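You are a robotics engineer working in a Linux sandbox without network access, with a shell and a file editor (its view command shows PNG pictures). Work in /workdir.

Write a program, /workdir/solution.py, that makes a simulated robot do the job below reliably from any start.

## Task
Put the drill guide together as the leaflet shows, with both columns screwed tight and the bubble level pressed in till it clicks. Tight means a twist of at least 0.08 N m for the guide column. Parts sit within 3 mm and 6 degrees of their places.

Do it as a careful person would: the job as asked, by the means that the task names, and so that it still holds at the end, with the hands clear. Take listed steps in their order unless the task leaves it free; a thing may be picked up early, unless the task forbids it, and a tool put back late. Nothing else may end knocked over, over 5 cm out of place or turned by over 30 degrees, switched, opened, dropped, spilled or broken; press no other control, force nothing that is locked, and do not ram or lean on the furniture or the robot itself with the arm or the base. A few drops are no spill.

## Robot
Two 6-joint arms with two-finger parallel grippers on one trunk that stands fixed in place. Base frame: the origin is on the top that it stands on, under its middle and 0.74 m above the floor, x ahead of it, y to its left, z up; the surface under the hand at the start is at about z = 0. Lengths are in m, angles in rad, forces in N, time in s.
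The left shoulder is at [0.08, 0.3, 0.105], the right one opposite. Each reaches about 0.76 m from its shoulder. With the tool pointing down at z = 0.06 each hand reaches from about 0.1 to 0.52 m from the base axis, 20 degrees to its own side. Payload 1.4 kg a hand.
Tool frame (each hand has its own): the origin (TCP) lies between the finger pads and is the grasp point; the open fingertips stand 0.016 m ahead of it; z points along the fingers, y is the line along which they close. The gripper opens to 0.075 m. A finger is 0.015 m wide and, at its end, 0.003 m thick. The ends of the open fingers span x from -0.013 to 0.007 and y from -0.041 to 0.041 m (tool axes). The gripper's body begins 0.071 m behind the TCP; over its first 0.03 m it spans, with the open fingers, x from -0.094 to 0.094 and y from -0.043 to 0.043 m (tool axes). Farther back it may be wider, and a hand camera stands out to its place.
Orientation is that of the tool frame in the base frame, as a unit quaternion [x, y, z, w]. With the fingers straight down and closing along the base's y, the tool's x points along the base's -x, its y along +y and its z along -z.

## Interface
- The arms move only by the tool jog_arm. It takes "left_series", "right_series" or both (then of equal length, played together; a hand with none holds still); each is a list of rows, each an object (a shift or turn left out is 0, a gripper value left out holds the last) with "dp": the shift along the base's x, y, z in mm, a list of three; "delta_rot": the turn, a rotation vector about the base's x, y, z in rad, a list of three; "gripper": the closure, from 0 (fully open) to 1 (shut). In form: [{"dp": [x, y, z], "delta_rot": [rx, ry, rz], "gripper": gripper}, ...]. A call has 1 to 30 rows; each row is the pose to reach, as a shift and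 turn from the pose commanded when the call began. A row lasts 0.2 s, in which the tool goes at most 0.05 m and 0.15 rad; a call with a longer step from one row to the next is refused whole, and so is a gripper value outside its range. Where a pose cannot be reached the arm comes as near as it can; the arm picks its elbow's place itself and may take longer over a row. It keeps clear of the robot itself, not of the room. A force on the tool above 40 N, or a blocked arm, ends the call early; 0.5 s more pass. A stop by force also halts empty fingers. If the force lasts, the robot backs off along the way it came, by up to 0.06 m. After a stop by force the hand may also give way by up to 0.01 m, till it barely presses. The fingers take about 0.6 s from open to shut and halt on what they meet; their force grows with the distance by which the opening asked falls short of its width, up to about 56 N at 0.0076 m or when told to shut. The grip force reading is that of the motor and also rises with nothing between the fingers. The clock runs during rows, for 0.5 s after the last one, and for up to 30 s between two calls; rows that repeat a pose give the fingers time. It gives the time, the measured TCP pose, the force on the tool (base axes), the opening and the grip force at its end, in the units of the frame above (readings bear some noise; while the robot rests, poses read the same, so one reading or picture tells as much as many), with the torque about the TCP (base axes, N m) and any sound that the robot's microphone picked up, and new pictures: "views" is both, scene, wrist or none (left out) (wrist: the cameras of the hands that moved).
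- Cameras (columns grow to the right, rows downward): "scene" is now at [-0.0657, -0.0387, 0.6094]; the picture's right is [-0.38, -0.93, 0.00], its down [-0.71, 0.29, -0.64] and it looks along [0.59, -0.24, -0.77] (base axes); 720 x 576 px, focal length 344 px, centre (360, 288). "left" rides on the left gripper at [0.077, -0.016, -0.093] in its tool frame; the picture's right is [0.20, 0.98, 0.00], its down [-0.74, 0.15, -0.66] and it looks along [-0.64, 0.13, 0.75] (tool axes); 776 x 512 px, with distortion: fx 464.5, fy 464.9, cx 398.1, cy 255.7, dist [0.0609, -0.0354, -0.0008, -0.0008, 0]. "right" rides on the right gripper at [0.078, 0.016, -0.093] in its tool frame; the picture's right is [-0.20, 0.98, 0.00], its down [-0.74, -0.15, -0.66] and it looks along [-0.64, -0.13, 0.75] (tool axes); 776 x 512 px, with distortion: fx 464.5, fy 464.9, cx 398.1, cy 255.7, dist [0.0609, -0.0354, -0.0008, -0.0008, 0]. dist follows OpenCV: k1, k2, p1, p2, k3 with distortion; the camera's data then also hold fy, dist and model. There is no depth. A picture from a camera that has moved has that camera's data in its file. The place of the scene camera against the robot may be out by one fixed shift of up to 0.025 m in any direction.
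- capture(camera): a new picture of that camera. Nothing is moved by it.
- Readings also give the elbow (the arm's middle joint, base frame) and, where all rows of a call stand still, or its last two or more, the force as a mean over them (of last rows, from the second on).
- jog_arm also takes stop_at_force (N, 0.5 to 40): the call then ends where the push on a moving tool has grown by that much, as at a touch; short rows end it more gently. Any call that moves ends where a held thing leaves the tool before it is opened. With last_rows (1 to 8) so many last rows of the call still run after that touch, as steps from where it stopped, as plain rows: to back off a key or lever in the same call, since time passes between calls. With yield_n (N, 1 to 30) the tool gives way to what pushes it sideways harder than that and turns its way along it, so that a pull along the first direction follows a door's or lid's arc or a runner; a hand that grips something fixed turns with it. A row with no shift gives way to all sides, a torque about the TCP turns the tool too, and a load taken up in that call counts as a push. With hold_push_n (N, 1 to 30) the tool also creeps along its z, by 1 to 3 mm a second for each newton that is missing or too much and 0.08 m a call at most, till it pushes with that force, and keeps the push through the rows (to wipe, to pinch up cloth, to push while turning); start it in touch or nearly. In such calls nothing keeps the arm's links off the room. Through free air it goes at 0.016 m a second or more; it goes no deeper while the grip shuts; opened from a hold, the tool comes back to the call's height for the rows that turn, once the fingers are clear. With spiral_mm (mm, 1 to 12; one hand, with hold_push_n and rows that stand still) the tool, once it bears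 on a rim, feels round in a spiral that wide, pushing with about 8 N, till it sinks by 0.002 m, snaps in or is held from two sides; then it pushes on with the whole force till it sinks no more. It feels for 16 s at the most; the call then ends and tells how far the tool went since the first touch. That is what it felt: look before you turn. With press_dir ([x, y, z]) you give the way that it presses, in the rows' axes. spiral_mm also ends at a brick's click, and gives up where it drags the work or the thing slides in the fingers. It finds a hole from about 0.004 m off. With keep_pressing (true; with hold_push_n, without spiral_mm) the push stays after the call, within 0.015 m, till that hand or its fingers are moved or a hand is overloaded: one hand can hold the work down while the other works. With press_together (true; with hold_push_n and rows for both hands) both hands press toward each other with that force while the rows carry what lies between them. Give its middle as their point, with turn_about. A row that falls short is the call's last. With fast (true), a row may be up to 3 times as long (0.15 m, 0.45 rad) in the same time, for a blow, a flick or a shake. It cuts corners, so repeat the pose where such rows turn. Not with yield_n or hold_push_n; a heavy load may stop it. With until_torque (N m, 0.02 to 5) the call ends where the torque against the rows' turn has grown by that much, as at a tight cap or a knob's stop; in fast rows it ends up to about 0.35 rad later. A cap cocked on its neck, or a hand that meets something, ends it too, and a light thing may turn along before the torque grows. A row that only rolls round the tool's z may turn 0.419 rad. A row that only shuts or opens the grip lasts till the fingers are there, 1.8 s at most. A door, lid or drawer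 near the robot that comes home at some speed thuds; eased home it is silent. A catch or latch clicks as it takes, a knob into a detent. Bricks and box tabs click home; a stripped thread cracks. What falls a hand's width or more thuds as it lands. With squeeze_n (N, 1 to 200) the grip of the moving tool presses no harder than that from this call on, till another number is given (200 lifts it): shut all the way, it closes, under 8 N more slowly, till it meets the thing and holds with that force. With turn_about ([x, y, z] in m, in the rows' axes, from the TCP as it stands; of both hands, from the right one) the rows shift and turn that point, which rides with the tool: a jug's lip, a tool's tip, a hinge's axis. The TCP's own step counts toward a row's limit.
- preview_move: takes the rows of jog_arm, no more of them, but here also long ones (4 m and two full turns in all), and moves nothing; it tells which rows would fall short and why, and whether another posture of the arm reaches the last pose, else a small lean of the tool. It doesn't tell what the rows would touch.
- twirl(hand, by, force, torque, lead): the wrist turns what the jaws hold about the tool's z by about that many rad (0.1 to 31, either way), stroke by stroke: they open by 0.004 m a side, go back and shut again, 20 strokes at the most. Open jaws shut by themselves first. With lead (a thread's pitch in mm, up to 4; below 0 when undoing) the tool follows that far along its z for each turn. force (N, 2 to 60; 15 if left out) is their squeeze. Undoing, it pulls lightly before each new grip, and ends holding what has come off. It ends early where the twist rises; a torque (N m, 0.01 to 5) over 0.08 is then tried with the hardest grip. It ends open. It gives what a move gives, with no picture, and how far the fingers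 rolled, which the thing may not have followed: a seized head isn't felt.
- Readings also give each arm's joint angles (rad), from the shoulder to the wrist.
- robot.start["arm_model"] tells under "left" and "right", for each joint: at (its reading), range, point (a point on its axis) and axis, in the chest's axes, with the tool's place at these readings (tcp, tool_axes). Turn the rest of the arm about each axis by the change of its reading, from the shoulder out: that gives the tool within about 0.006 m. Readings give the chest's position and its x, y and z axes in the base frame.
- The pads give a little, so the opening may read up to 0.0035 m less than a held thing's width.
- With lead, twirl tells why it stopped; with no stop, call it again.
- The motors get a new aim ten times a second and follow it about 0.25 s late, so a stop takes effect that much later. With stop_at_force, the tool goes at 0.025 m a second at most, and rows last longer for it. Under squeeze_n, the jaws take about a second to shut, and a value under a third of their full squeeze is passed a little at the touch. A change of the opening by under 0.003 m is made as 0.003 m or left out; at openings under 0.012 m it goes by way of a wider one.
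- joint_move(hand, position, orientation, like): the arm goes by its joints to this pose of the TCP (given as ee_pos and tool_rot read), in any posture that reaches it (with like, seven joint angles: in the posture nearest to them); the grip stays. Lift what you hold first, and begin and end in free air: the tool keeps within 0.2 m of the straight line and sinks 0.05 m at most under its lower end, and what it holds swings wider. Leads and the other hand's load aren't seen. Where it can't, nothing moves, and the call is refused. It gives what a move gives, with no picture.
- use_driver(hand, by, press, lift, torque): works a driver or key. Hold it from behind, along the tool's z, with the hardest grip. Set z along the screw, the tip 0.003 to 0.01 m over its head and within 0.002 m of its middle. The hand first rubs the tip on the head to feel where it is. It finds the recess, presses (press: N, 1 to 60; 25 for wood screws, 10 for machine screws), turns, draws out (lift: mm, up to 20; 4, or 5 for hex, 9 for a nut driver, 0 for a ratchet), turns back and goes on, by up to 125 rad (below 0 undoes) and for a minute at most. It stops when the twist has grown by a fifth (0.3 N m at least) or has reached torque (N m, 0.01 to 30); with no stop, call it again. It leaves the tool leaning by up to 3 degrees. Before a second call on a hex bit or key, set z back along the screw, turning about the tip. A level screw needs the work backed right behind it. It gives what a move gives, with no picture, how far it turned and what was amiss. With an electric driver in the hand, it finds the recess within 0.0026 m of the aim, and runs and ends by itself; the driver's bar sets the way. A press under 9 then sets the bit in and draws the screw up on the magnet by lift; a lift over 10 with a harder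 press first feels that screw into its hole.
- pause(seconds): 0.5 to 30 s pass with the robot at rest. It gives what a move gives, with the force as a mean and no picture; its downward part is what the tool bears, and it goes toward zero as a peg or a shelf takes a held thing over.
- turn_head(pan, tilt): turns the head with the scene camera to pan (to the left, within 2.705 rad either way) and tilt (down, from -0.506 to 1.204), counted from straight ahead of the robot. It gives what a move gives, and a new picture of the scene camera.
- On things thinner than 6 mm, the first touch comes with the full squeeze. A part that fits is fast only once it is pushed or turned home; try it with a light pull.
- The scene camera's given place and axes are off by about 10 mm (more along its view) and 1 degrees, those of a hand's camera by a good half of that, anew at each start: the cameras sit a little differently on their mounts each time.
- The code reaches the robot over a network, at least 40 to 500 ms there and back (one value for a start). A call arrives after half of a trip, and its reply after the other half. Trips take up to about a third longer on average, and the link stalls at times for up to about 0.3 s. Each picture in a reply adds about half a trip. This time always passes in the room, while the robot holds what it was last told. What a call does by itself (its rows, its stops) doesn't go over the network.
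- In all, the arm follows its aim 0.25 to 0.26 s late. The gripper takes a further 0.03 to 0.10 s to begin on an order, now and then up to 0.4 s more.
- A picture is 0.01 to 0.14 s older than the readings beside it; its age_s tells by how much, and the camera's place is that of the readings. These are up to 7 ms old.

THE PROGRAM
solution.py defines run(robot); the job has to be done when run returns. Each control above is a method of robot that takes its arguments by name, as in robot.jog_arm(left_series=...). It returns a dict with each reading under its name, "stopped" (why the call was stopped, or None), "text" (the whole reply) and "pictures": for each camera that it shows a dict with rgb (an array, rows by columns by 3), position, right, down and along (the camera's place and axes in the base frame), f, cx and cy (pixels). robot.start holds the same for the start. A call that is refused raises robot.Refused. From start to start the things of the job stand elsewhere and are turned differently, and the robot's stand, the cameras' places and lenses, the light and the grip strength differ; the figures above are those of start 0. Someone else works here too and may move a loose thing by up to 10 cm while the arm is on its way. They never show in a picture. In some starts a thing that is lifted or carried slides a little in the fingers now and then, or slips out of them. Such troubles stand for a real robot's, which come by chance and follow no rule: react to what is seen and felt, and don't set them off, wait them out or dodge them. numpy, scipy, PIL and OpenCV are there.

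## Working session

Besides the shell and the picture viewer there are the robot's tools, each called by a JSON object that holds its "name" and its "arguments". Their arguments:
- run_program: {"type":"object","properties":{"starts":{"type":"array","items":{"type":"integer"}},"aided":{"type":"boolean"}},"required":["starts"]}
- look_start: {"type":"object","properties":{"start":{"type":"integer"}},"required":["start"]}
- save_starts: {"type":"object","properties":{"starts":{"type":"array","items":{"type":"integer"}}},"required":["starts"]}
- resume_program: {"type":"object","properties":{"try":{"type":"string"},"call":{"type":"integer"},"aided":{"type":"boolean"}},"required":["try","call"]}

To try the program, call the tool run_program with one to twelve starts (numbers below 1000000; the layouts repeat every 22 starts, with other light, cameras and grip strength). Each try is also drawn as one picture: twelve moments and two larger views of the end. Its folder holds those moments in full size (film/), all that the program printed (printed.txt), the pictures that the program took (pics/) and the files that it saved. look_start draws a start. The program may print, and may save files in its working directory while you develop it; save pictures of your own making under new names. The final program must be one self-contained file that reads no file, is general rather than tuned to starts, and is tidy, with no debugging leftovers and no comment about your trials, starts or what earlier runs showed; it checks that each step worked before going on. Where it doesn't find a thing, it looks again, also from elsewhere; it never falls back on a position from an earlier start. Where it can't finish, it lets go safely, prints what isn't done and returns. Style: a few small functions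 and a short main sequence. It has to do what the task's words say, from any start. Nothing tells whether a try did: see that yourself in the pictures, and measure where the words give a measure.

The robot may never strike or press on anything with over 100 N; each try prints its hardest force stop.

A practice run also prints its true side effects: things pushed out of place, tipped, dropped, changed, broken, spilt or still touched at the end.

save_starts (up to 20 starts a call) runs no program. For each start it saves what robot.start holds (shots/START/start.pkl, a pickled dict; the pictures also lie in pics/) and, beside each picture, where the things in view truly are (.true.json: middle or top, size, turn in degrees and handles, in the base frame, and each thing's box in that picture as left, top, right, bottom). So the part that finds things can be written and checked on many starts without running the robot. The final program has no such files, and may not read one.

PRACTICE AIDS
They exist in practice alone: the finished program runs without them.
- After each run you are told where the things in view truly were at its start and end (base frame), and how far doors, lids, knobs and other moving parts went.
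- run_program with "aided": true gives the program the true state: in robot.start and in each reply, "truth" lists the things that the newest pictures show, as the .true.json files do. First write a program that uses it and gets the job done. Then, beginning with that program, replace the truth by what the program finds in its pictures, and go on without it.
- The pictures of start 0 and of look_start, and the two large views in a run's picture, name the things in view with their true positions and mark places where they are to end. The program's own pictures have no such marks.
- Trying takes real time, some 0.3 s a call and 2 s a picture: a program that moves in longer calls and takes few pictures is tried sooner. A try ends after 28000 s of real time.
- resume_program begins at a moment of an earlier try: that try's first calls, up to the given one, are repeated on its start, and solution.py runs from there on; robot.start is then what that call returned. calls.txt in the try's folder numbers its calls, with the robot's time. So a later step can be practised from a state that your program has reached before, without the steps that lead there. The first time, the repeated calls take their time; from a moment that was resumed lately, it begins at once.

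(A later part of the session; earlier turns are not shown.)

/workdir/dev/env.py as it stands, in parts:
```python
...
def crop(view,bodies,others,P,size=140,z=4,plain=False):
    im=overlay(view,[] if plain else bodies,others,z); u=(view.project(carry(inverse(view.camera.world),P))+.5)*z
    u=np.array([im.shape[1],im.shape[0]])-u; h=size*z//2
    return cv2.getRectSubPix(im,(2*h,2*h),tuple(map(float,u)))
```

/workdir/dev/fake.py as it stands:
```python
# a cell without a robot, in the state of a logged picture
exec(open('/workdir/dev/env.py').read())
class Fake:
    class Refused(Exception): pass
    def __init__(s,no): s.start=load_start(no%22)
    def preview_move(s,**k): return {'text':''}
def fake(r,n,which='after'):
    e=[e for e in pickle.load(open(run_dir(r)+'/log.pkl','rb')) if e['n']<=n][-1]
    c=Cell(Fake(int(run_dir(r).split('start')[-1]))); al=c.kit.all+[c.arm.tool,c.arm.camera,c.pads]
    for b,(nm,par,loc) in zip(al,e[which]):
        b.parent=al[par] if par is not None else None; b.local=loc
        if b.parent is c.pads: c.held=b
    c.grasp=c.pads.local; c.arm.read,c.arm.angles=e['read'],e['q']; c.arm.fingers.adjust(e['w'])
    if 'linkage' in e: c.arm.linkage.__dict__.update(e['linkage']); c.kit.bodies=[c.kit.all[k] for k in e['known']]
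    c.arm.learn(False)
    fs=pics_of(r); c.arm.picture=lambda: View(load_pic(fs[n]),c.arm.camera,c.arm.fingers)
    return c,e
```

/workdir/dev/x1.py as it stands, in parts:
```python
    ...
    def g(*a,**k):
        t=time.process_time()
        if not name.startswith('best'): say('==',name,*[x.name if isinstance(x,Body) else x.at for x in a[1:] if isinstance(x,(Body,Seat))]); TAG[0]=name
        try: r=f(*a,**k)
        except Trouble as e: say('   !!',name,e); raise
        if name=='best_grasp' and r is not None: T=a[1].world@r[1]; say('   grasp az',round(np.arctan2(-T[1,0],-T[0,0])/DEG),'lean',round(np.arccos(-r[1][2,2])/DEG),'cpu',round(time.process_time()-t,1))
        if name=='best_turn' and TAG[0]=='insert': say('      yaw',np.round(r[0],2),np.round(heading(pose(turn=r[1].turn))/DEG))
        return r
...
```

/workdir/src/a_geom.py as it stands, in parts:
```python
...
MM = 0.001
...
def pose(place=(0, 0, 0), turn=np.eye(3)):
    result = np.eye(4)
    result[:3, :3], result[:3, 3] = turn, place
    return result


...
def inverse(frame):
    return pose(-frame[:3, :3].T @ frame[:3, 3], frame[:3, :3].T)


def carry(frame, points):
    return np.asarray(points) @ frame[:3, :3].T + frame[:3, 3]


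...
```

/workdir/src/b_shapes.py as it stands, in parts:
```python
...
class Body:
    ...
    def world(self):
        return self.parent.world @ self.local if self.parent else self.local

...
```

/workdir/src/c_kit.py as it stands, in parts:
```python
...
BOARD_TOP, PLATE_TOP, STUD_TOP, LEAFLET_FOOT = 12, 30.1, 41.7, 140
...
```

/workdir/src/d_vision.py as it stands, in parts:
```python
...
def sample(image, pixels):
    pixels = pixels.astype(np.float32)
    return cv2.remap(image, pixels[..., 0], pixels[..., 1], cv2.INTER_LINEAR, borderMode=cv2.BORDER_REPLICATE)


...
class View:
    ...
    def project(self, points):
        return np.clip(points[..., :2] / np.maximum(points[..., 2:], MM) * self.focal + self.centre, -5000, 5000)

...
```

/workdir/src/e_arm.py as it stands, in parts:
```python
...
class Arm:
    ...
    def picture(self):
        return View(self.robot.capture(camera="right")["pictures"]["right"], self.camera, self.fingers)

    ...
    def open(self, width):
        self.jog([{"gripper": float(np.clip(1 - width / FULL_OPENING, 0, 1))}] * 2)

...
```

```bash
cd /workdir && for s in 21 0; do echo "#### $s"; awk '/^== screw/{f=1} f' runs/023_start$s/trace.txt | cut -c1-210 | grep -v "g1.00\|g0.60" | tail -42; done
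```

```text
#### 21
  [283] t401 n2 dp[-0.5  0.1  0.8] dr[-0.1  0.2  0.4]  -> [456.3 -93.  137.7] F[-3.5 -0.6 -0.3] M[-0.02 -0.03 -0.02] w29.5 gf0.0
  [285] t409 n27 dp[-9.  10.6 -3.3] dr[  2.6   7.1 -89.5]  -> [445.7 -82.4 134.6] F[-1.6 -2.8  0. ] M[ 0.04 -0.05  0.05] w15.6 gf15.7
  [287] t416 n26 dp[  9.2 -11.2   0.7] dr[-2.7 -7.3 89.1]  -> [456.5 -94.7 136.8] F[-3.3 -0.5 -1.4] M[ 0.01  0.   -0.02] w29.6 gf0.1
  pic102 screw tcp[452.6 -89.  128.9] off[-3.9  5.7 -7.9] fix[0.2 0.  0.2] boar22/1.00 base56/1.00 bush17/1.00 pin53/0.94 pin54/0.94 colu142/0.90 stan115/1.00 spin100/0.38
  [289] t418 n2 dp[-1.2  1.4 -0.1] dr[-0.1  0.1  0.5]  -> [454.8 -93.3 135.1] F[2.8 1.  0.7] M[ 0.02  0.04 -0.01] w29.6 gf0.1
  [291] t426 n27 dp[-8.   9.9 -1.8] dr[  2.7   7.6 -89.5]  -> [445.1 -82.7 132.8] F[-2.6 -2.  -0.4] M[ 0.07 -0.09  0.04] w15.6 gf15.1
  [293] t433 n26 dp[ 8.1 -9.7  2.2] dr[-2.8 -7.8 89.2]  -> [455.9 -91.4 137. ] F[-2.2 -0.2 -1.1] M[-0.01 -0.02 -0.02] w29.6 gf0.0
  pic103 screw tcp[452.  -86.1 129.2] off[-3.9  5.3 -7.8] fix[ 0.  -0.2  0.1] boar22/1.00 base53/1.00 bush14/1.00 pin53/0.94 pin54/0.96 colu137/0.96 stan115/1.00 spin100/0.43
  [295] t434 n2 dp[-0.5 -1.8 -0.8] dr[0.1 0.4 0.2]  -> [455.5 -93.7 135.2] F[-1.7 -0.5 -1.2] M[-0.01 -0.02 -0.03] w29.6 gf0.0
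  [297] t443 n27 dp[-8.4 11.4 -1.6] dr[  2.6   7.4 -89.5]  -> [445.  -82.7 132.2] F[1.2 0.3 1.6] M[-0.05  0.14  0.08] w15.6 gf15.8
  [299] t446 n7 dp[ 3.2 -6.6  3.5] dr[-1.5 -3.6 39.9]  -> [448.8 -89.9 136.5] F[2.7 1.7 1.9] M[-0.04  0.08 -0.02] w29.6 gf0.0
  [300] t448 n7 dp[ -5.3 -29.2  10.6] dr[-1.6 -3.3 39.9]  -> [ 444.5 -118.5  147.9] F[-4.1 -1.1 -1.3] M[-0.01 -0.04 -0.08] w29.6 gf0.0
  pic104 screw tcp[ 441.4 -112.5  140.2] off[-3.1  6.  -7.7] fix[-0.1  0.6  0.4] boar29/1.00 base60/1.00 bush41/0.95 pin52/0.96 pin54/0.94 colu161/0.95 stan115/1.00 spin82/0.33
      column [48.  -0.  30.1] r[-0. -0. -1.] e column [184. -45.  87.] y-3.0 t0 | e column [455. -92. 118.] y-179.0 t0
  [302] t450 n3 dp[ 11.   24.7 -13.2] dr[-0.2 -0.3  9.5]  -> [456.6 -92.8 134.7] F[3.9 0.4 0. ] M[-0.04  0.   -0.05] w29.6 gf0.0
  pic105 screw tcp[453.8 -89.3 126.6] off[-2.8  3.5 -8.1] fix[ 1.3 -2.5 -0.8] boar22/1.00 base59/1.00 bush23/1.00 pin53/0.92 pin54/0.96 colu143/0.92 stan116/1.00 spin101/0.38
  [304] t451 n2 dp[-2.4  1.6  0.9] dr[0.1 0.1 0.4]  -> [453. -93. 134.] F[3.4 1.4 1.2] M[-0.01 -0.04 -0.04] w29.6 gf0.1
  [306] t457 n14 dp[-6.4  4.3  0.6] dr[  1.3   3.9 -44. ] until_torque=0.14 -> [447.7 -88.4 135.4] F[ 0.  -1.4  0. ] M[ 0.08 -0.09  0.  ] w15.5 gf32.9
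  [308] t462 n14 dp[ 6.6 -3.6 -0.4] dr[-1.3 -3.7 44. ]  -> [453.2 -91.1 135.6] F[ 2.  -0.3  1.3] M[-0.05  0.01 -0.02] w30.5 gf0.2
  pic106 screw tcp[449.2 -85.4 127.5] off[-4.   5.7 -8.1] fix[-1.2  2.3  0. ] boar20/1.00 base56/1.00 bush17/1.00 pin53/0.94 pin54/0.93 colu123/0.94 stan115/1.00 spin100/0.39
  [310] t463 n2 dp[ 2.1 -2.5 -0.1] dr[-0.3 -0.4 -0.5]  -> [454.4 -93.6 135.2] F[1.  1.  0.2] M[-0.01  0.01  0.01] w30.5 gf0.0
  [312] t470 n14 dp[-6.2  4.2 -0.1] dr[  1.6   3.6 -44.2] until_torque=0.14 -> [447.7 -89.2 135.8] F[2.4 0.1 1.4] M[0.   0.09 0.03] w15.4 gf34.0
  [314] t475 n14 dp[ 6.8 -4.5 -0.6] dr[-1.4 -3.7 44. ]  -> [454.8 -94.5 135.8] F[-3.1 -1.1 -0.9] M[ 0.01 -0.01 -0.03] w30.4 gf0.1
  pic107 screw tcp[451.  -88.8 127.8] off[-3.8  5.7 -8. ] fix[ 0.  -0.1  0.2] boar22/1.00 base59/1.00 bush22/1.00 pin53/0.94 pin54/0.93 colu142/0.92 stan115/1.00 spin101/0.39
  [316] t476 n2 dp[ 0.5  1.1 -0.5] dr[0.  0.4 0.6]  -> [456.3 -93.1 134.4] F[-2.6 -0.9 -1.4] M[-0.01 -0.03 -0.01] w30.4 gf0.0
  [318] t483 n14 dp[-6.7  3.3  1.6] dr[  1.1   3.2 -44.7] until_torque=0.14 -> [448.5 -89.2 134.6] F[6.4 2.3 0.6] M[-0.13  0.17  0.05] w15.5 gf34.6
  [320] t488 n14 dp[ 6.4 -4.5 -0. ] dr[-1.5 -3.7 44. ]  -> [456.  -94.4 136. ] F[-1.6  0.7  0.3] M[-0.02 -0.02 -0.02] w30.5 gf0.0
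  pic108 screw tcp[452.3 -88.5 128.1] off[-3.7  5.9 -7.9] fix[0.2 0.1 0.1] boar22/1.00 base57/1.00 bush17/1.00 pin53/0.96 pin54/0.94 colu139/0.95 stan115/1.00 spin101/0.41
  [322] t489 n2 dp[-0.8  0.7 -0.8] dr[-0.1  0.5  0.6]  -> [455.1 -94.1 134.6] F[-3.5 -0.3 -1.9] M[-0.02 -0.02  0.02] w30.5 gf0.1
  [324] t496 n14 dp[-6.4  4.3  1.1] dr[  1.7   3.2 -44.5] until_torque=0.14 -> [448.5 -91.6 134.2] F[-1.4  0.  -0.4] M[-0.02  0.09 -0.13] w15.4 gf33.9 >> stopped in row 13 (right hand): the torque grew by the a
  [326] t501 n14 dp[ 6.6 -2.7  0.6] dr[-1.5 -3.3 39.6]  -> [456.1 -94.9 135.9] F[-3.5 -0.4 -1.6] M[ 0.   -0.03 -0.04] w30.4 gf0.2
  pic109 screw tcp[452.2 -88.9 127.8] off[-3.9  6.  -8.1] fix[-0.2  0.1 -0.4] boar23/1.00 base59/1.00 bush21/1.00 pin53/0.92 pin54/0.94 colu142/0.91 stan116/1.00 spin101/0.34
  [328] t503 n2 dp[-0.7  1.2 -0.4] dr[ 0.  -0.   0.1]  -> [454.3 -93.5 133.7] F[3.1 0.3 1.6] M[ 0.01  0.02 -0.03] w30.4 gf0.1
  [330] t506 n14 dp[-5.5  3.2  1.4] dr[  1.6   3.5 -44.6] until_torque=0.14 -> [452.9 -94.1 134.6] F[-4.9 -1.7  0.1] M[ 0.05 -0.11 -0.12] w15.4 gf33.4 >> stopped in row 4 (right hand): the torque grew by the am
  [332] t509 n4 dp[ -8.  -21.9   9.2] dr[-0.1 -0.2 -0.1]  -> [ 443.4 -115.5  144.2] F[3.6 1.9 2.1] M[-0.02  0.05 -0.02] w30.4 gf0.0
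  pic110 screw tcp[ 440.3 -109.6  135.8] off[-3.1  5.9 -8.4] fix[-0.   0.2 -0. ] boar28/1.00 base64/1.00 bush48/0.96 pin52/0.96 pin54/0.94 colu155/0.95 stan115/1.00 spin82/0.32
      column [48.  -0.  30.4] r[-0. -0. -1.] e column [184. -45.  87.] y-3.0 t0 | e column [455. -92. 117.] y-3.0 t0
  [334] t510 n4 dp[ -8.  -22.    9.3] dr[-0.1 -0.2 -0.1]  -> [ 437.5 -137.2  154.4] F[3.5 0.8 1.3] M[-0.01 -0.01 -0.04] w30.4 gf0.1
  pic111 screw tcp[ 434.8 -131.8  146.1] off[-2.7  5.4 -8.3] fix[-0.  -0.6  0.1] boar32/1.00 base81/1.00 bush65/0.98 pin52/0.96 pin54/0.94 colu210/0.88 stan115/1.00 spin75/0.52
      column [48.  -0.  32.3] r[-0. -0. -1.] e column [184. -45.  87.] y-3.0 t0 | e column [455. -92. 117.] y-3.0 t0
   !! screw the column is not tight
TROUBLE the column is not tight
#### 0
  pic107 screw tcp[ 452.  -137.5  139. ] off[-0.8  3.7 -2.5] fix[ 0.1 -0.  -0.1] boar31/1.00 base51/1.00 bush17/1.00 pin54/0.93 pin52/0.96 colu176/0.91 stan116/1.00 spin75/0.40
      column [48.  -0.  32.2] r[ -0.   -0.  -11.3] e column [193. -58.  87.] y-4.0 t0 | e column [ 463. -111.  117.] y-15.0 t0
  [344] t640 n3 dp[11.1 26.  -9.9] dr[-0.2  0.  10.1]  -> [ 463.2 -115.4  131.4] F[-3.8 -1.  -2.2] M[ 0.01 -0.05 -0.02] w29.6 gf0.1
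  pic108 screw tcp[ 462.2 -113.5  129.2] off[-1.   1.9 -2.2] fix[ 1.  -1.9 -0. ] boar23/1.00 base42/1.00 pin54/0.91 pin49/0.96 colu134/0.93 stan116/1.00 spin100/0.39
  [346] t642 n2 dp[-0.2  2.4  0.3] dr[-0.1  0.2  0.5]  -> [ 463.4 -112.4  132.5] F[-3.1 -1.3 -1.1] M[-0.01 -0.03 -0.02] w29.6 gf0.0
  [348] t650 n27 dp[-7.4  9.3  0.6] dr[  2.6   0.4 -90.3]  -> [ 455.  -104.3  132.1] F[-1.6 -2.3  0.2] M[ 0.08 -0.01  0.03] w15.6 gf14.5
  [350] t656 n15 dp[  8.  -10.2  -0.5] dr[-2.9 -0.6 89.6]  -> [ 462.9 -113.4  130.9] F[-2.8 -0.2 -1.1] M[ 0.01 -0.03  0.  ] w29.6 gf0.0
  pic109 screw tcp[ 460.8 -109.7  129.2] off[-2.1  3.7 -1.7] fix[-1.   1.9  0.5] boar23/1.00 base37/1.00 pin54/0.91 pin46/0.96 colu128/0.95 stan115/1.00 spin100/0.40
  [352] t657 n2 dp[ 1.1 -1.5 -0.1] dr[-0.   0.2  0.3]  -> [ 464.5 -115.   131.5] F[-4.1 -0.9 -2.3] M[-0.01 -0.04 -0.02] w29.6 gf0.0
  [354] t666 n27 dp[-7.   9.7  0.6] dr[  2.4   0.3 -90.3]  -> [ 455.8 -104.5  131.6] F[-2.4 -2.5 -0.9] M[ 0.11 -0.02  0.09] w15.6 gf16.4
  [356] t673 n26 dp[  7.4 -10.3  -0.9] dr[-2.2 -0.8 89.8]  -> [ 465.3 -114.6  131.5] F[-3.6 -0.7 -2.2] M[-0.01 -0.01 -0.05] w29.6 gf0.0
  pic110 screw tcp[ 463.2 -110.9  129.5] off[-2.1  3.7 -2. ] fix[ 0.  -0.1 -0.3] boar22/1.00 base37/1.00 pin54/0.94 pin45/1.00 colu130/0.91 stan116/1.00 spin100/0.39
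  [358] t675 n2 dp[-1.3 -0.2 -0.8] dr[-0.4 -0.2  0.4]  -> [ 463.3 -115.3  129.4] F[3.2 1.2 1.4] M[ 0.04  0.01 -0.03] w29.6 gf0.1
  [360] t684 n27 dp[-6.2 10.6  0.7] dr[  2.4   0.3 -90. ]  -> [ 456.3 -104.8  131.2] F[-1.6 -2.  -0.5] M[0.06 0.04 0.08] w15.9 gf14.4
  [362] t692 n26 dp[  6.9 -10.9  -0.2] dr[-2.4 -0.6 89.7]  -> [ 464.4 -116.   131.1] F[-3.  -0.3  0.1] M[-0.01 -0.04 -0.01] w29.9 gf0.2
  pic111 screw tcp[ 462.3 -112.3  129.1] off[-2.1  3.7 -2. ] fix[-0.1 -0.1  0. ] boar23/1.00 base41/1.00 pin54/0.93 pin48/0.94 colu131/0.94 stan116/1.00 spin100/0.41
  [364] t694 n2 dp[-0.4  1.2 -0.8] dr[-0.3  0.7  0.4]  -> [ 464.  -114.9  130.6] F[-5.9 -0.6 -3.5] M[-0.02 -0.05 -0.02] w29.9 gf0.0
  [366] t702 n27 dp[-6.7  9.6  1.1] dr[  2.1   0.4 -90.2]  -> [ 456.3 -104.9  130.6] F[-1.9 -1.9 -1.4] M[-0.02 -0.05  0.08] w15.6 gf16.8
  [368] t710 n27 dp[  7.4 -10.2  -0.9] dr[-2.4 -1.  90. ]  -> [ 464.9 -115.   130.3] F[-3.2 -1.  -1.4] M[0.   0.   0.04] w29.6 gf0.0
  pic112 screw tcp[ 462.7 -111.6  128.3] off[-2.2  3.4 -2. ] fix[-0.1 -0.2 -0.1] boar22/1.00 base41/1.00 pin54/0.91 pin49/0.94 colu131/0.95 stan116/1.00 spin100/0.38
  [370] t712 n2 dp[-0.8  0.3 -0.3] dr[0.2 0.3 0.3]  -> [ 464.1 -114.8  129.7] F[-2.8 -0.4 -1. ] M[-0.04  0.01 -0.02] w29.6 gf0.1
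  [372] t720 n27 dp[-6.8  9.7  1.4] dr[  2.2   0.8 -90.5]  -> [ 455.2 -104.3  130.6] F[-2.9 -1.8 -1.4] M[0.03 0.02 0.1 ] w15.6 gf15.9
  [374] t724 n7 dp[ 2.2 -6.  -0.7] dr[-1.1 -0.7 39.6]  -> [ 458.1 -111.5  129.6] F[1.7 1.9 1.6] M[ 0.   -0.01 -0.03] w29.6 gf0.2
  [375] t726 n7 dp[ -6.1 -28.9  11.3] dr[-1.3  0.2 41. ]  -> [ 453.3 -139.8  142.4] F[-3.2 -0.6 -0.5] M[0.02 0.01 0.  ] w29.6 gf0.0
  pic113 screw tcp[ 452.3 -136.   140.4] off[-1.   3.8 -2. ] fix[0.1 0.5 0.3] boar31/1.00 base49/1.00 bush15/1.00 pin54/0.96 pin51/0.96 colu210/0.92 stan116/1.00 spin78/0.38
      column [48.  -0.  30.5] r[ -0.   -0.  -11.3] e column [193. -58.  87.] y-4.0 t0 | e column [ 464. -111.  117.] y-15.0 t0
  [377] t728 n3 dp[ 10.7  24.5 -12.9] dr[-0.  -0.1  9.6]  -> [ 463.7 -116.2  129.3] F[-2.8  0.3 -1.7] M[ 0.02 -0.02 -0.01] w29.6 gf0.1
  pic114 screw tcp[ 462.6 -114.2  127.1] off[-1.1  2.  -2.2] fix[ 0.9 -1.9 -0.4] boar23/1.00 base45/1.00 pin54/0.94 pin51/0.96 colu134/0.93 stan116/0.99 spin99/0.41
  [379] t730 n2 dp[-0.6  3.1  0.6] dr[-0.   0.2  0.6]  -> [ 463.4 -113.6  130.2] F[-1.  -0.1  1.2] M[-0.01  0.   -0.04] w29.6 gf0.1
  [381] t733 n14 dp[-5.6  2.8  1.8] dr[  1.1   0.4 -45.2] until_torque=0.14 -> [ 463.4 -113.6  129.1] F[-3.7 -2.   0.2] M[ 0.02 -0.01 -0.13] w15.6 gf36.4 >> stopped in row 3 (right hand): the torque grew by the
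  [383] t736 n2 dp[-0.1 -0.5  0.6] dr[ 0.2 -0.1  1.4]  -> [ 463.2 -112.8  130.4] F[-0.1 -0.5 -0.2] M[ 0.   -0.02 -0.04] w29.4 gf0.1
  pic115 screw tcp[ 461.2 -109.6  128.2] off[-2.   3.2 -2.2] fix[-0.7  1.3 -0.1] boar21/1.00 base40/1.00 pin54/0.91 pin49/0.96 colu130/0.95 stan115/1.00 spin100/0.42
  [385] t737 n2 dp[ 0.5 -1.7 -0.3] dr[-0.2  0.1 -0.6]  -> [ 463.2 -114.6  129.2] F[ 0.7  1.  -0.3] M[ 0.01 -0.01  0.  ] w29.4 gf0.1
  [387] t741 n14 dp[-5.8  3.7  1.5] dr[  1.2   0.4 -45.2] until_torque=0.14 -> [ 463.  -113.7  129.8] F[-4.7 -1.   0.7] M[ 0.04 -0.07 -0.18] w15.6 gf35.9 >> stopped in row 3 (right hand): the torque grew by the
  [389] t743 n4 dp[ -6.4 -22.6   9.1] dr[-0.1 -0.   0. ]  -> [ 457.  -136.2  138.9] F[-1.4  0.4 -1.9] M[ 0.01 -0.01 -0.04] w29.4 gf0.0
  pic116 screw tcp[ 455.8 -132.2  136.4] off[-1.2  4.  -2.5] fix[-0.2  0.8 -0.2] boar27/1.00 base59/1.00 bush24/1.00 pin54/0.93 pin54/0.93 colu160/0.93 stan115/1.00 spin95/0.47
      column [48.  -0.  30.5] r[ -0.   -0.  -11.3] e column [193. -58.  87.] y-4.0 t0 | e column [ 464. -111.  117.] y-13.0 t0
  [391] t746 n4 dp[ -6.3 -22.7   9.2] dr[-0.1 -0.   0. ]  -> [ 450.7 -158.7  147.7] F[-0.5  0.7 -1.5] M[-0.01 -0.03 -0.02] w29.4 gf0.2
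  pic117 screw tcp[ 450.8 -154.9  145.8] off[ 0.1  3.8 -1.9] fix[ 0.3 -0.3  0.6] boar34/1.00 base70/1.00 bush52/0.98 pin55/0.93 pin54/0.93 colu208/0.90 stan115/1.00 spin90/0.57
      column [48.  -0.  32.4] r[ -0.   -0.  -11.3] e column [193. -58.  87.] y-4.0 t0 | e column [ 464. -111.  117.] y-13.0 t0
   !! screw the column is not tight
TROUBLE the column is not tight
```

```bash
cd /workdir && for s in 0 13 21 19; do echo "#### $s"; grep -n "^==\|REFIT\|SLID\|!!\|   column \|until_torque" runs/023_start$s/trace.txt | cut -c1-170 | awk '/until_torque/{n++; if($0~/>>/)m++; next} {if(n){print "   strokes",n,"stopped",m; n=0;m=0} print}' | grep -v "== let_go\|== lift" | tail -32; done
```

```text
#### 0
10:== pick bushing
26:== insert bushing (0, 0)
55:== pick pin
70:     REFIT pads [-2.2 -0.1  2.5  0.2  2.7 -0.1] [41.   0.9] [42.  1.]
72:     held [-116.6  -90.2   46.5] r[-2.7  0.6  0.1] SLID ence pin [ 247. -189.   33.] y-4.0 t0 | ence pin [ 292. -192.   81.] y-4.0 t0
73:== insert pin (24, 36)
108:== pick pin
125:== insert pin (-24, 36)
151:== pick level
167:== insert level (0, -34)
193:== press_level level (0, -34)
215:== pick carriage
232:== insert carriage (85, -105)
270:== pick column
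283:      column [-150.5   35.    -0. ] r[ 0.1 -0.1 -0. ] e column [193. -58.  87.] y-4.0 t0 | e column [268. -63.  87.] y-4.0 t0
288:== insert column (48, 0)
309:== screw column
397:      column [48.  -0.  31.3] r[ -0.   -0.  -11.3] e column [193. -58.  87.] y-4.0 t0 | e column [ 463. -111.  118.] y176.0 t0
419:      column [48.  -0.  32.3] r[ -0.   -0.  -11.3] e column [193. -58.  87.] y-4.0 t0 | e column [ 463. -111.  117.] y-15.0 t0
453:      column [48.  -0.  32.2] r[ -0.   -0.  -11.3] e column [193. -58.  87.] y-4.0 t0 | e column [ 463. -111.  117.] y-15.0 t0
487:      column [48.  -0.  30.5] r[ -0.   -0.  -11.3] e column [193. -58.  87.] y-4.0 t0 | e column [ 464. -111.  117.] y-15.0 t0
   strokes 2 stopped 2
502:      column [48.  -0.  30.5] r[ -0.   -0.  -11.3] e column [193. -58.  87.] y-4.0 t0 | e column [ 464. -111.  117.] y-13.0 t0
505:      column [48.  -0.  32.4] r[ -0.   -0.  -11.3] e column [193. -58.  87.] y-4.0 t0 | e column [ 464. -111.  117.] y-13.0 t0
506:   !! screw the column is not tight
#### 13
10:== pick bushing
26:== insert bushing (0, 0)
52:== pick pin
67:     REFIT pads [-2.1 -0.1  2.3  0.3  2.3 -0.1] [39.    0.87] [40.  1.]
69:     held [-116.1  -90.3   47.6] r[-2.3  0.7 -0.1] SLID ence pin [ 247. -193.   33.] y-1.0 t0 | ence pin [ 293. -194.   82.] y-1.0 t0
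70:== insert pin (24, 36)
114:== pick pin
131:== insert pin (-24, 36)
152:     REFIT pads [-0.1  0.   4.3 -0.   3.8  0. ] [37.    0.68] [43.    0.81]
154:     held [-24.2  35.4  28.6] r[-3.6  1.  -4.8] SLID ence pin [388. -67.  65.] y-5.0 t0 | ence pin [436. -67.  49.] y-7.0 t0
159:     REFIT pads [-1.7 -0.1 -2.4  0.1 -0.4 -0. ] [24.    0.54] [22.    0.82]
161:     held [-23.6  36.9  26.7] r[ 0.1 -0.3 -5.1] SLID ence pin [387. -68.  61.] y-6.0 t3 | ence pin [436. -67.  49.] y-7.0 t0
178:== pick level
194:== insert level (0, -34)
220:== press_level level (0, -34)
240:== pick carriage
257:== insert carriage (85, -105)
286:== pick column
298:      column [-150.    35.2    0. ] r[ 0.4 -0.1  0. ] e column [187. -66.  87.] y-1.0 t0 | e column [262. -66.  87.] y-1.0 t0
303:== insert column (48, 0)
333:== screw column
421:      column [48.  -0.  33.2] r[-0.  -0.  -4.9] e column [187. -66.  87.] y-1.0 t0 | e column [ 459. -104.  118.] y-174.0 t0
473:      column [48.  -0.  32.4] r[-0.  -0.  -4.9] e column [187. -66.  87.] y-1.0 t0 | e column [ 459. -104.  117.] y-6.0 t0
513:      column [48.  -0.  32.5] r[-0.  -0.  -4.9] e column [187. -66.  87.] y-1.0 t0 | e column [ 459. -104.  117.] y-6.0 t0
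553:      column [48.  -0.  32.5] r[-0.  -0.  -4.9] e column [187. -66.  87.] y-1.0 t0 | e column [ 459. -104.  117.] y-6.0 t0
593:      column [48.  -0.  32.5] r[-0.  -0.  -4.9] e column [187. -66.  87.] y-1.0 t0 | e column [ 460. -104.  117.] y-6.0 t0
   strokes 2 stopped 2
608:      column [48.  -0.  32.7] r[-0.  -0.  -4.9] e column [187. -66.  87.] y-1.0 t0 | e column [ 460. -104.  117.] y-5.0 t0
611:      column [48.  -0.  32.5] r[-0.  -0.  -4.9] e column [187. -66.  87.] y-1.0 t0 | e column [ 460. -104.  117.] y-5.0 t0
612:   !! screw the column is not tight
#### 21
10:== pick bushing
26:== insert bushing (0, 0)
76:== pick pin
93:== insert pin (24, 36)
134:== pick pin
143:     REFIT pin [ 2.3  4.4  0.  -0.  -0.   0. ] [55.    0.53] [55.    0.64]
150:     REFIT pads [ 2.3  0.1  1.  -0.3  1.5  0.1] [36.   0.5] [41.  1.]
152:     held [-162.3  -91.2   46.9] r[-1.9  0.5 -0.2] SLID ence pin [ 240. -175.   81.] y-3.0 t0 | ence pin [432. -55.  49.] y-3.0 t0
153:== insert pin (-24, 36)
186:== pick level
202:== insert level (0, -34)
225:== press_level level (0, -34)
245:== pick carriage
262:== insert carriage (85, -105)
285:== pick column
297:      column [-150.6   34.7    0. ] r[ 0.4 -0.2  0.2] e column [184. -45.  87.] y-3.0 t0 | e column [258. -48.  87.] y-3.0 t0
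302:== insert column (48, 0)
329:== screw column
417:      column [48.  -0.  30.1] r[-0. -0. -1.] e column [184. -45.  87.] y-3.0 t0 | e column [455. -92. 118.] y-179.0 t0
   strokes 5 stopped 2
450:      column [48.  -0.  30.4] r[-0. -0. -1.] e column [184. -45.  87.] y-3.0 t0 | e column [455. -92. 117.] y-3.0 t0
453:      column [48.  -0.  32.3] r[-0. -0. -1.] e column [184. -45.  87.] y-3.0 t0 | e column [455. -92. 117.] y-3.0 t0
454:   !! screw the column is not tight
#### 19
174:== pick level
190:== insert level (0, -34)
216:== press_level level (0, -34)
239:== pick carriage
256:== insert carriage (85, -105)
294:== pick column
306:      column [-150.3   35.3    0. ] r[ 0.5 -0.3  0.1] e column [184. -37.  87.] y-4.0 t0 | e column [259. -42.  87.] y-5.0 t0
311:== insert column (48, 0)
329:== screw column
417:      column [48.  -0.  31.4] r[ -0.   -0.  -20.4] e column [184. -37.  87.] y-4.0 t0 | e column [454. -93. 118.] y156.0 t0
439:      column [48.  -0.  30.7] r[ -0.   -0.  -20.4] e column [184. -37.  87.] y-4.0 t0 | e column [454. -93. 117.] y-24.0 t0
455:      column [48.  -0.  30.6] r[ -0.   -0.  -20.4] e column [184. -37.  87.] y-4.0 t0 | e column [454. -93. 117.] y-24.0 t0
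   strokes 2 stopped 2
470:      column [48.  -0.  30.6] r[ -0.   -0.  -20.4] e column [184. -37.  87.] y-4.0 t0 | e column [454. -93. 117.] y-23.0 t0
473:      column [48.  -0.  30.5] r[ -0.   -0.  -20.4] e column [184. -37.  87.] y-4.0 t0 | e column [454. -93. 117.] y-23.0 t0
476:== pick column
488:      column [-225.1   35.3    0. ] r[0.7 0.5 0. ] e column [185. -37.  87.] y-5.0 t1 | e column [454. -93. 117.] y-23.0 t0
493:== insert column (-48, 0)
516:== screw column
604:      column [-48.    0.   32.1] r[-0.  -0.   0.4] e column [358. -86. 118.] y179.0 t0 | e column [454. -93. 117.] y-23.0 t0
638:      column [-48.    0.   30.5] r[-0.  -0.   0.4] e column [358. -85. 117.] y-5.0 t0 | e column [454. -93. 117.] y-23.0 t0
   strokes 2 stopped 2
653:      column [-48.   -0.   30.6] r[ 0.  -0.   0.4] e column [358. -85. 117.] y-3.0 t0 | e column [454. -93. 117.] y-23.0 t0
656:      column [-48.   -0.   30.4] r[0.  0.  0.4] e column [358. -85. 117.] y-3.0 t0 | e column [454. -93. 117.] y-23.0 t0
659:== pick spring
676:== insert spring (48, 0)
737:== pick spring
754:== insert spring (-48, 0)
812:== pick carriage
829:== insert carriage (0, 0)
884:== pick spindle
903:== insert spindle (0, 0)
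```

```bash
cd /workdir && cat > /tmp/c1.py <<'E'
exec(open('/workdir/dev/fake.py').read())
ims=[]
for r,n in (('023_start21',110),('023_start21',111),('023_start0',116),('023_start13',139)):
    c,e=fake(r,n); v=c.arm.picture(); col=c.kit.parts['column'][0]
    col.local=pose((col.local[0,3],col.local[1,3],PLATE_TOP*MM),col.local[:3,:3])
    for P in (150,5):
        for plain in (True,False):
            ims.append(crop(v,[col],c.kit.bodies,carry(col.world,(0,0,P*MM)),size=110,z=4,plain=plain))
cv2.imwrite('/tmp/a.png',np.vstack([np.hstack(ims[i:i+4]) for i in range(0,len(ims),4)]))
E
python /tmp/c1.py
```

```text
(no output)
```

View /tmp/a.png

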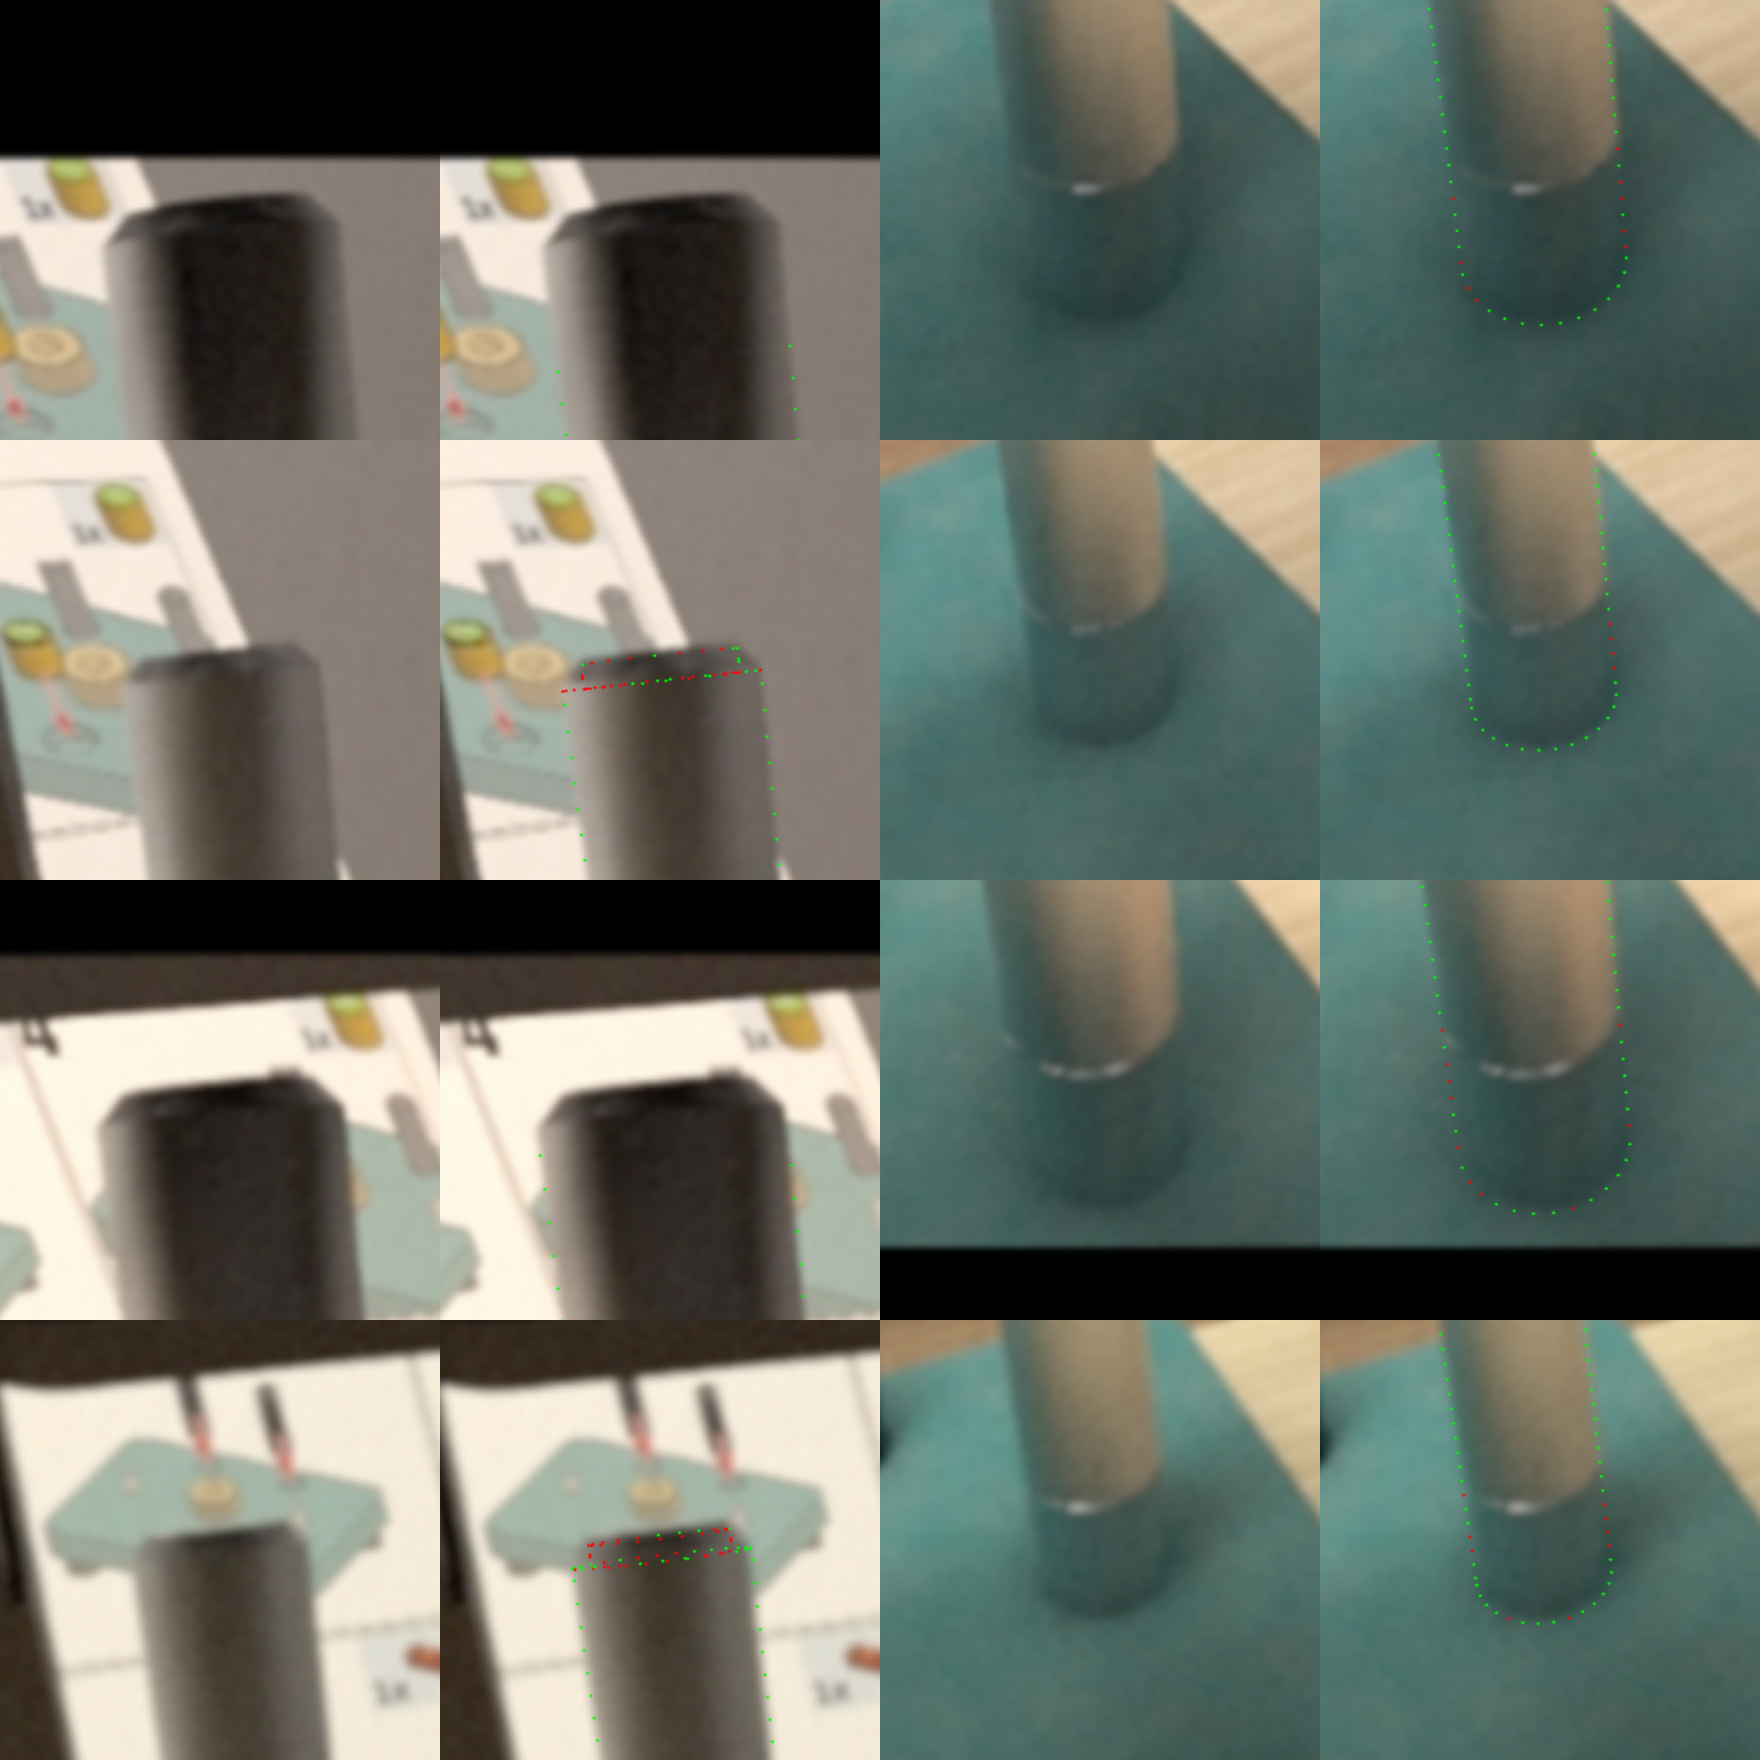

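```bash
cd /workdir && grep -n '"column"' dev/src_021/*.py | head -5; cat > /tmp/c2.py <<'E'
exec(open('/workdir/dev/fake.py').read())
# height of the glint ring
for r,n in (('023_start21',110),('023_start21',111),('023_start0',116),('023_start13',139),('023_start13',138)):
    c,e=fake(r,n); v=c.arm.picture(); col=c.kit.parts['column'][0]
    col.local=pose((col.local[0,3],col.local[1,3],PLATE_TOP*MM),col.local[:3,:3])
    eye=carry(inverse(col.world),v.camera.world[:3,3]); a0=np.arctan2(eye[1],eye[0])
    hs=np.arange(-4,35,.25); A=a0+np.linspace(-.5,.5,15)
    P=np.stack([8*np.cos(A)[None]+0*hs[:,None],8*np.sin(A)[None]+0*hs[:,None],hs[:,None]+0*A],-1)*MM
    pr=sample(v.rgb,v.project(carry(inverse(v.camera.world)@col.world,P))).mean((1,2))
    d=pr-gaussian_filter1d(pr,5); g=np.gradient(pr); print(r,n,hs[d.argmax()],hs[:30][g[:30].argmin()])
E
python /tmp/c2.py
```

```text
dev/src_021/c_kit.py:18:    "column": ([Block(8, 0, 150.2, ANY, bevel=0.5, gap=2)], []),
dev/src_021/c_kit.py:28:           "level": [(140, -68, 12)], "column": [(-150, 65, 12), (-225, 65, 12)],
dev/src_021/g_steps.py:9:         "column": Grip((0, 0, 72.5), 15, (22, 26, 30), 16, 35, 25),
dev/src_021/g_steps.py:50:    around = [b for b in cell.kit.bodies if b is part or b.name == "column" and b.distance(seated(cell, seat, 100)[None, :3, 3]) < 0]
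dev/src_021/g_steps.py:257:    for column, at in zip(parts["column"], STUDS):
023_start21 110 16.25 0.25
023_start21 111 16.25 0.5
023_start0 116 16.25 0.25
023_start13 139 16.25 0.5
023_start13 138 16.75 0.25
```

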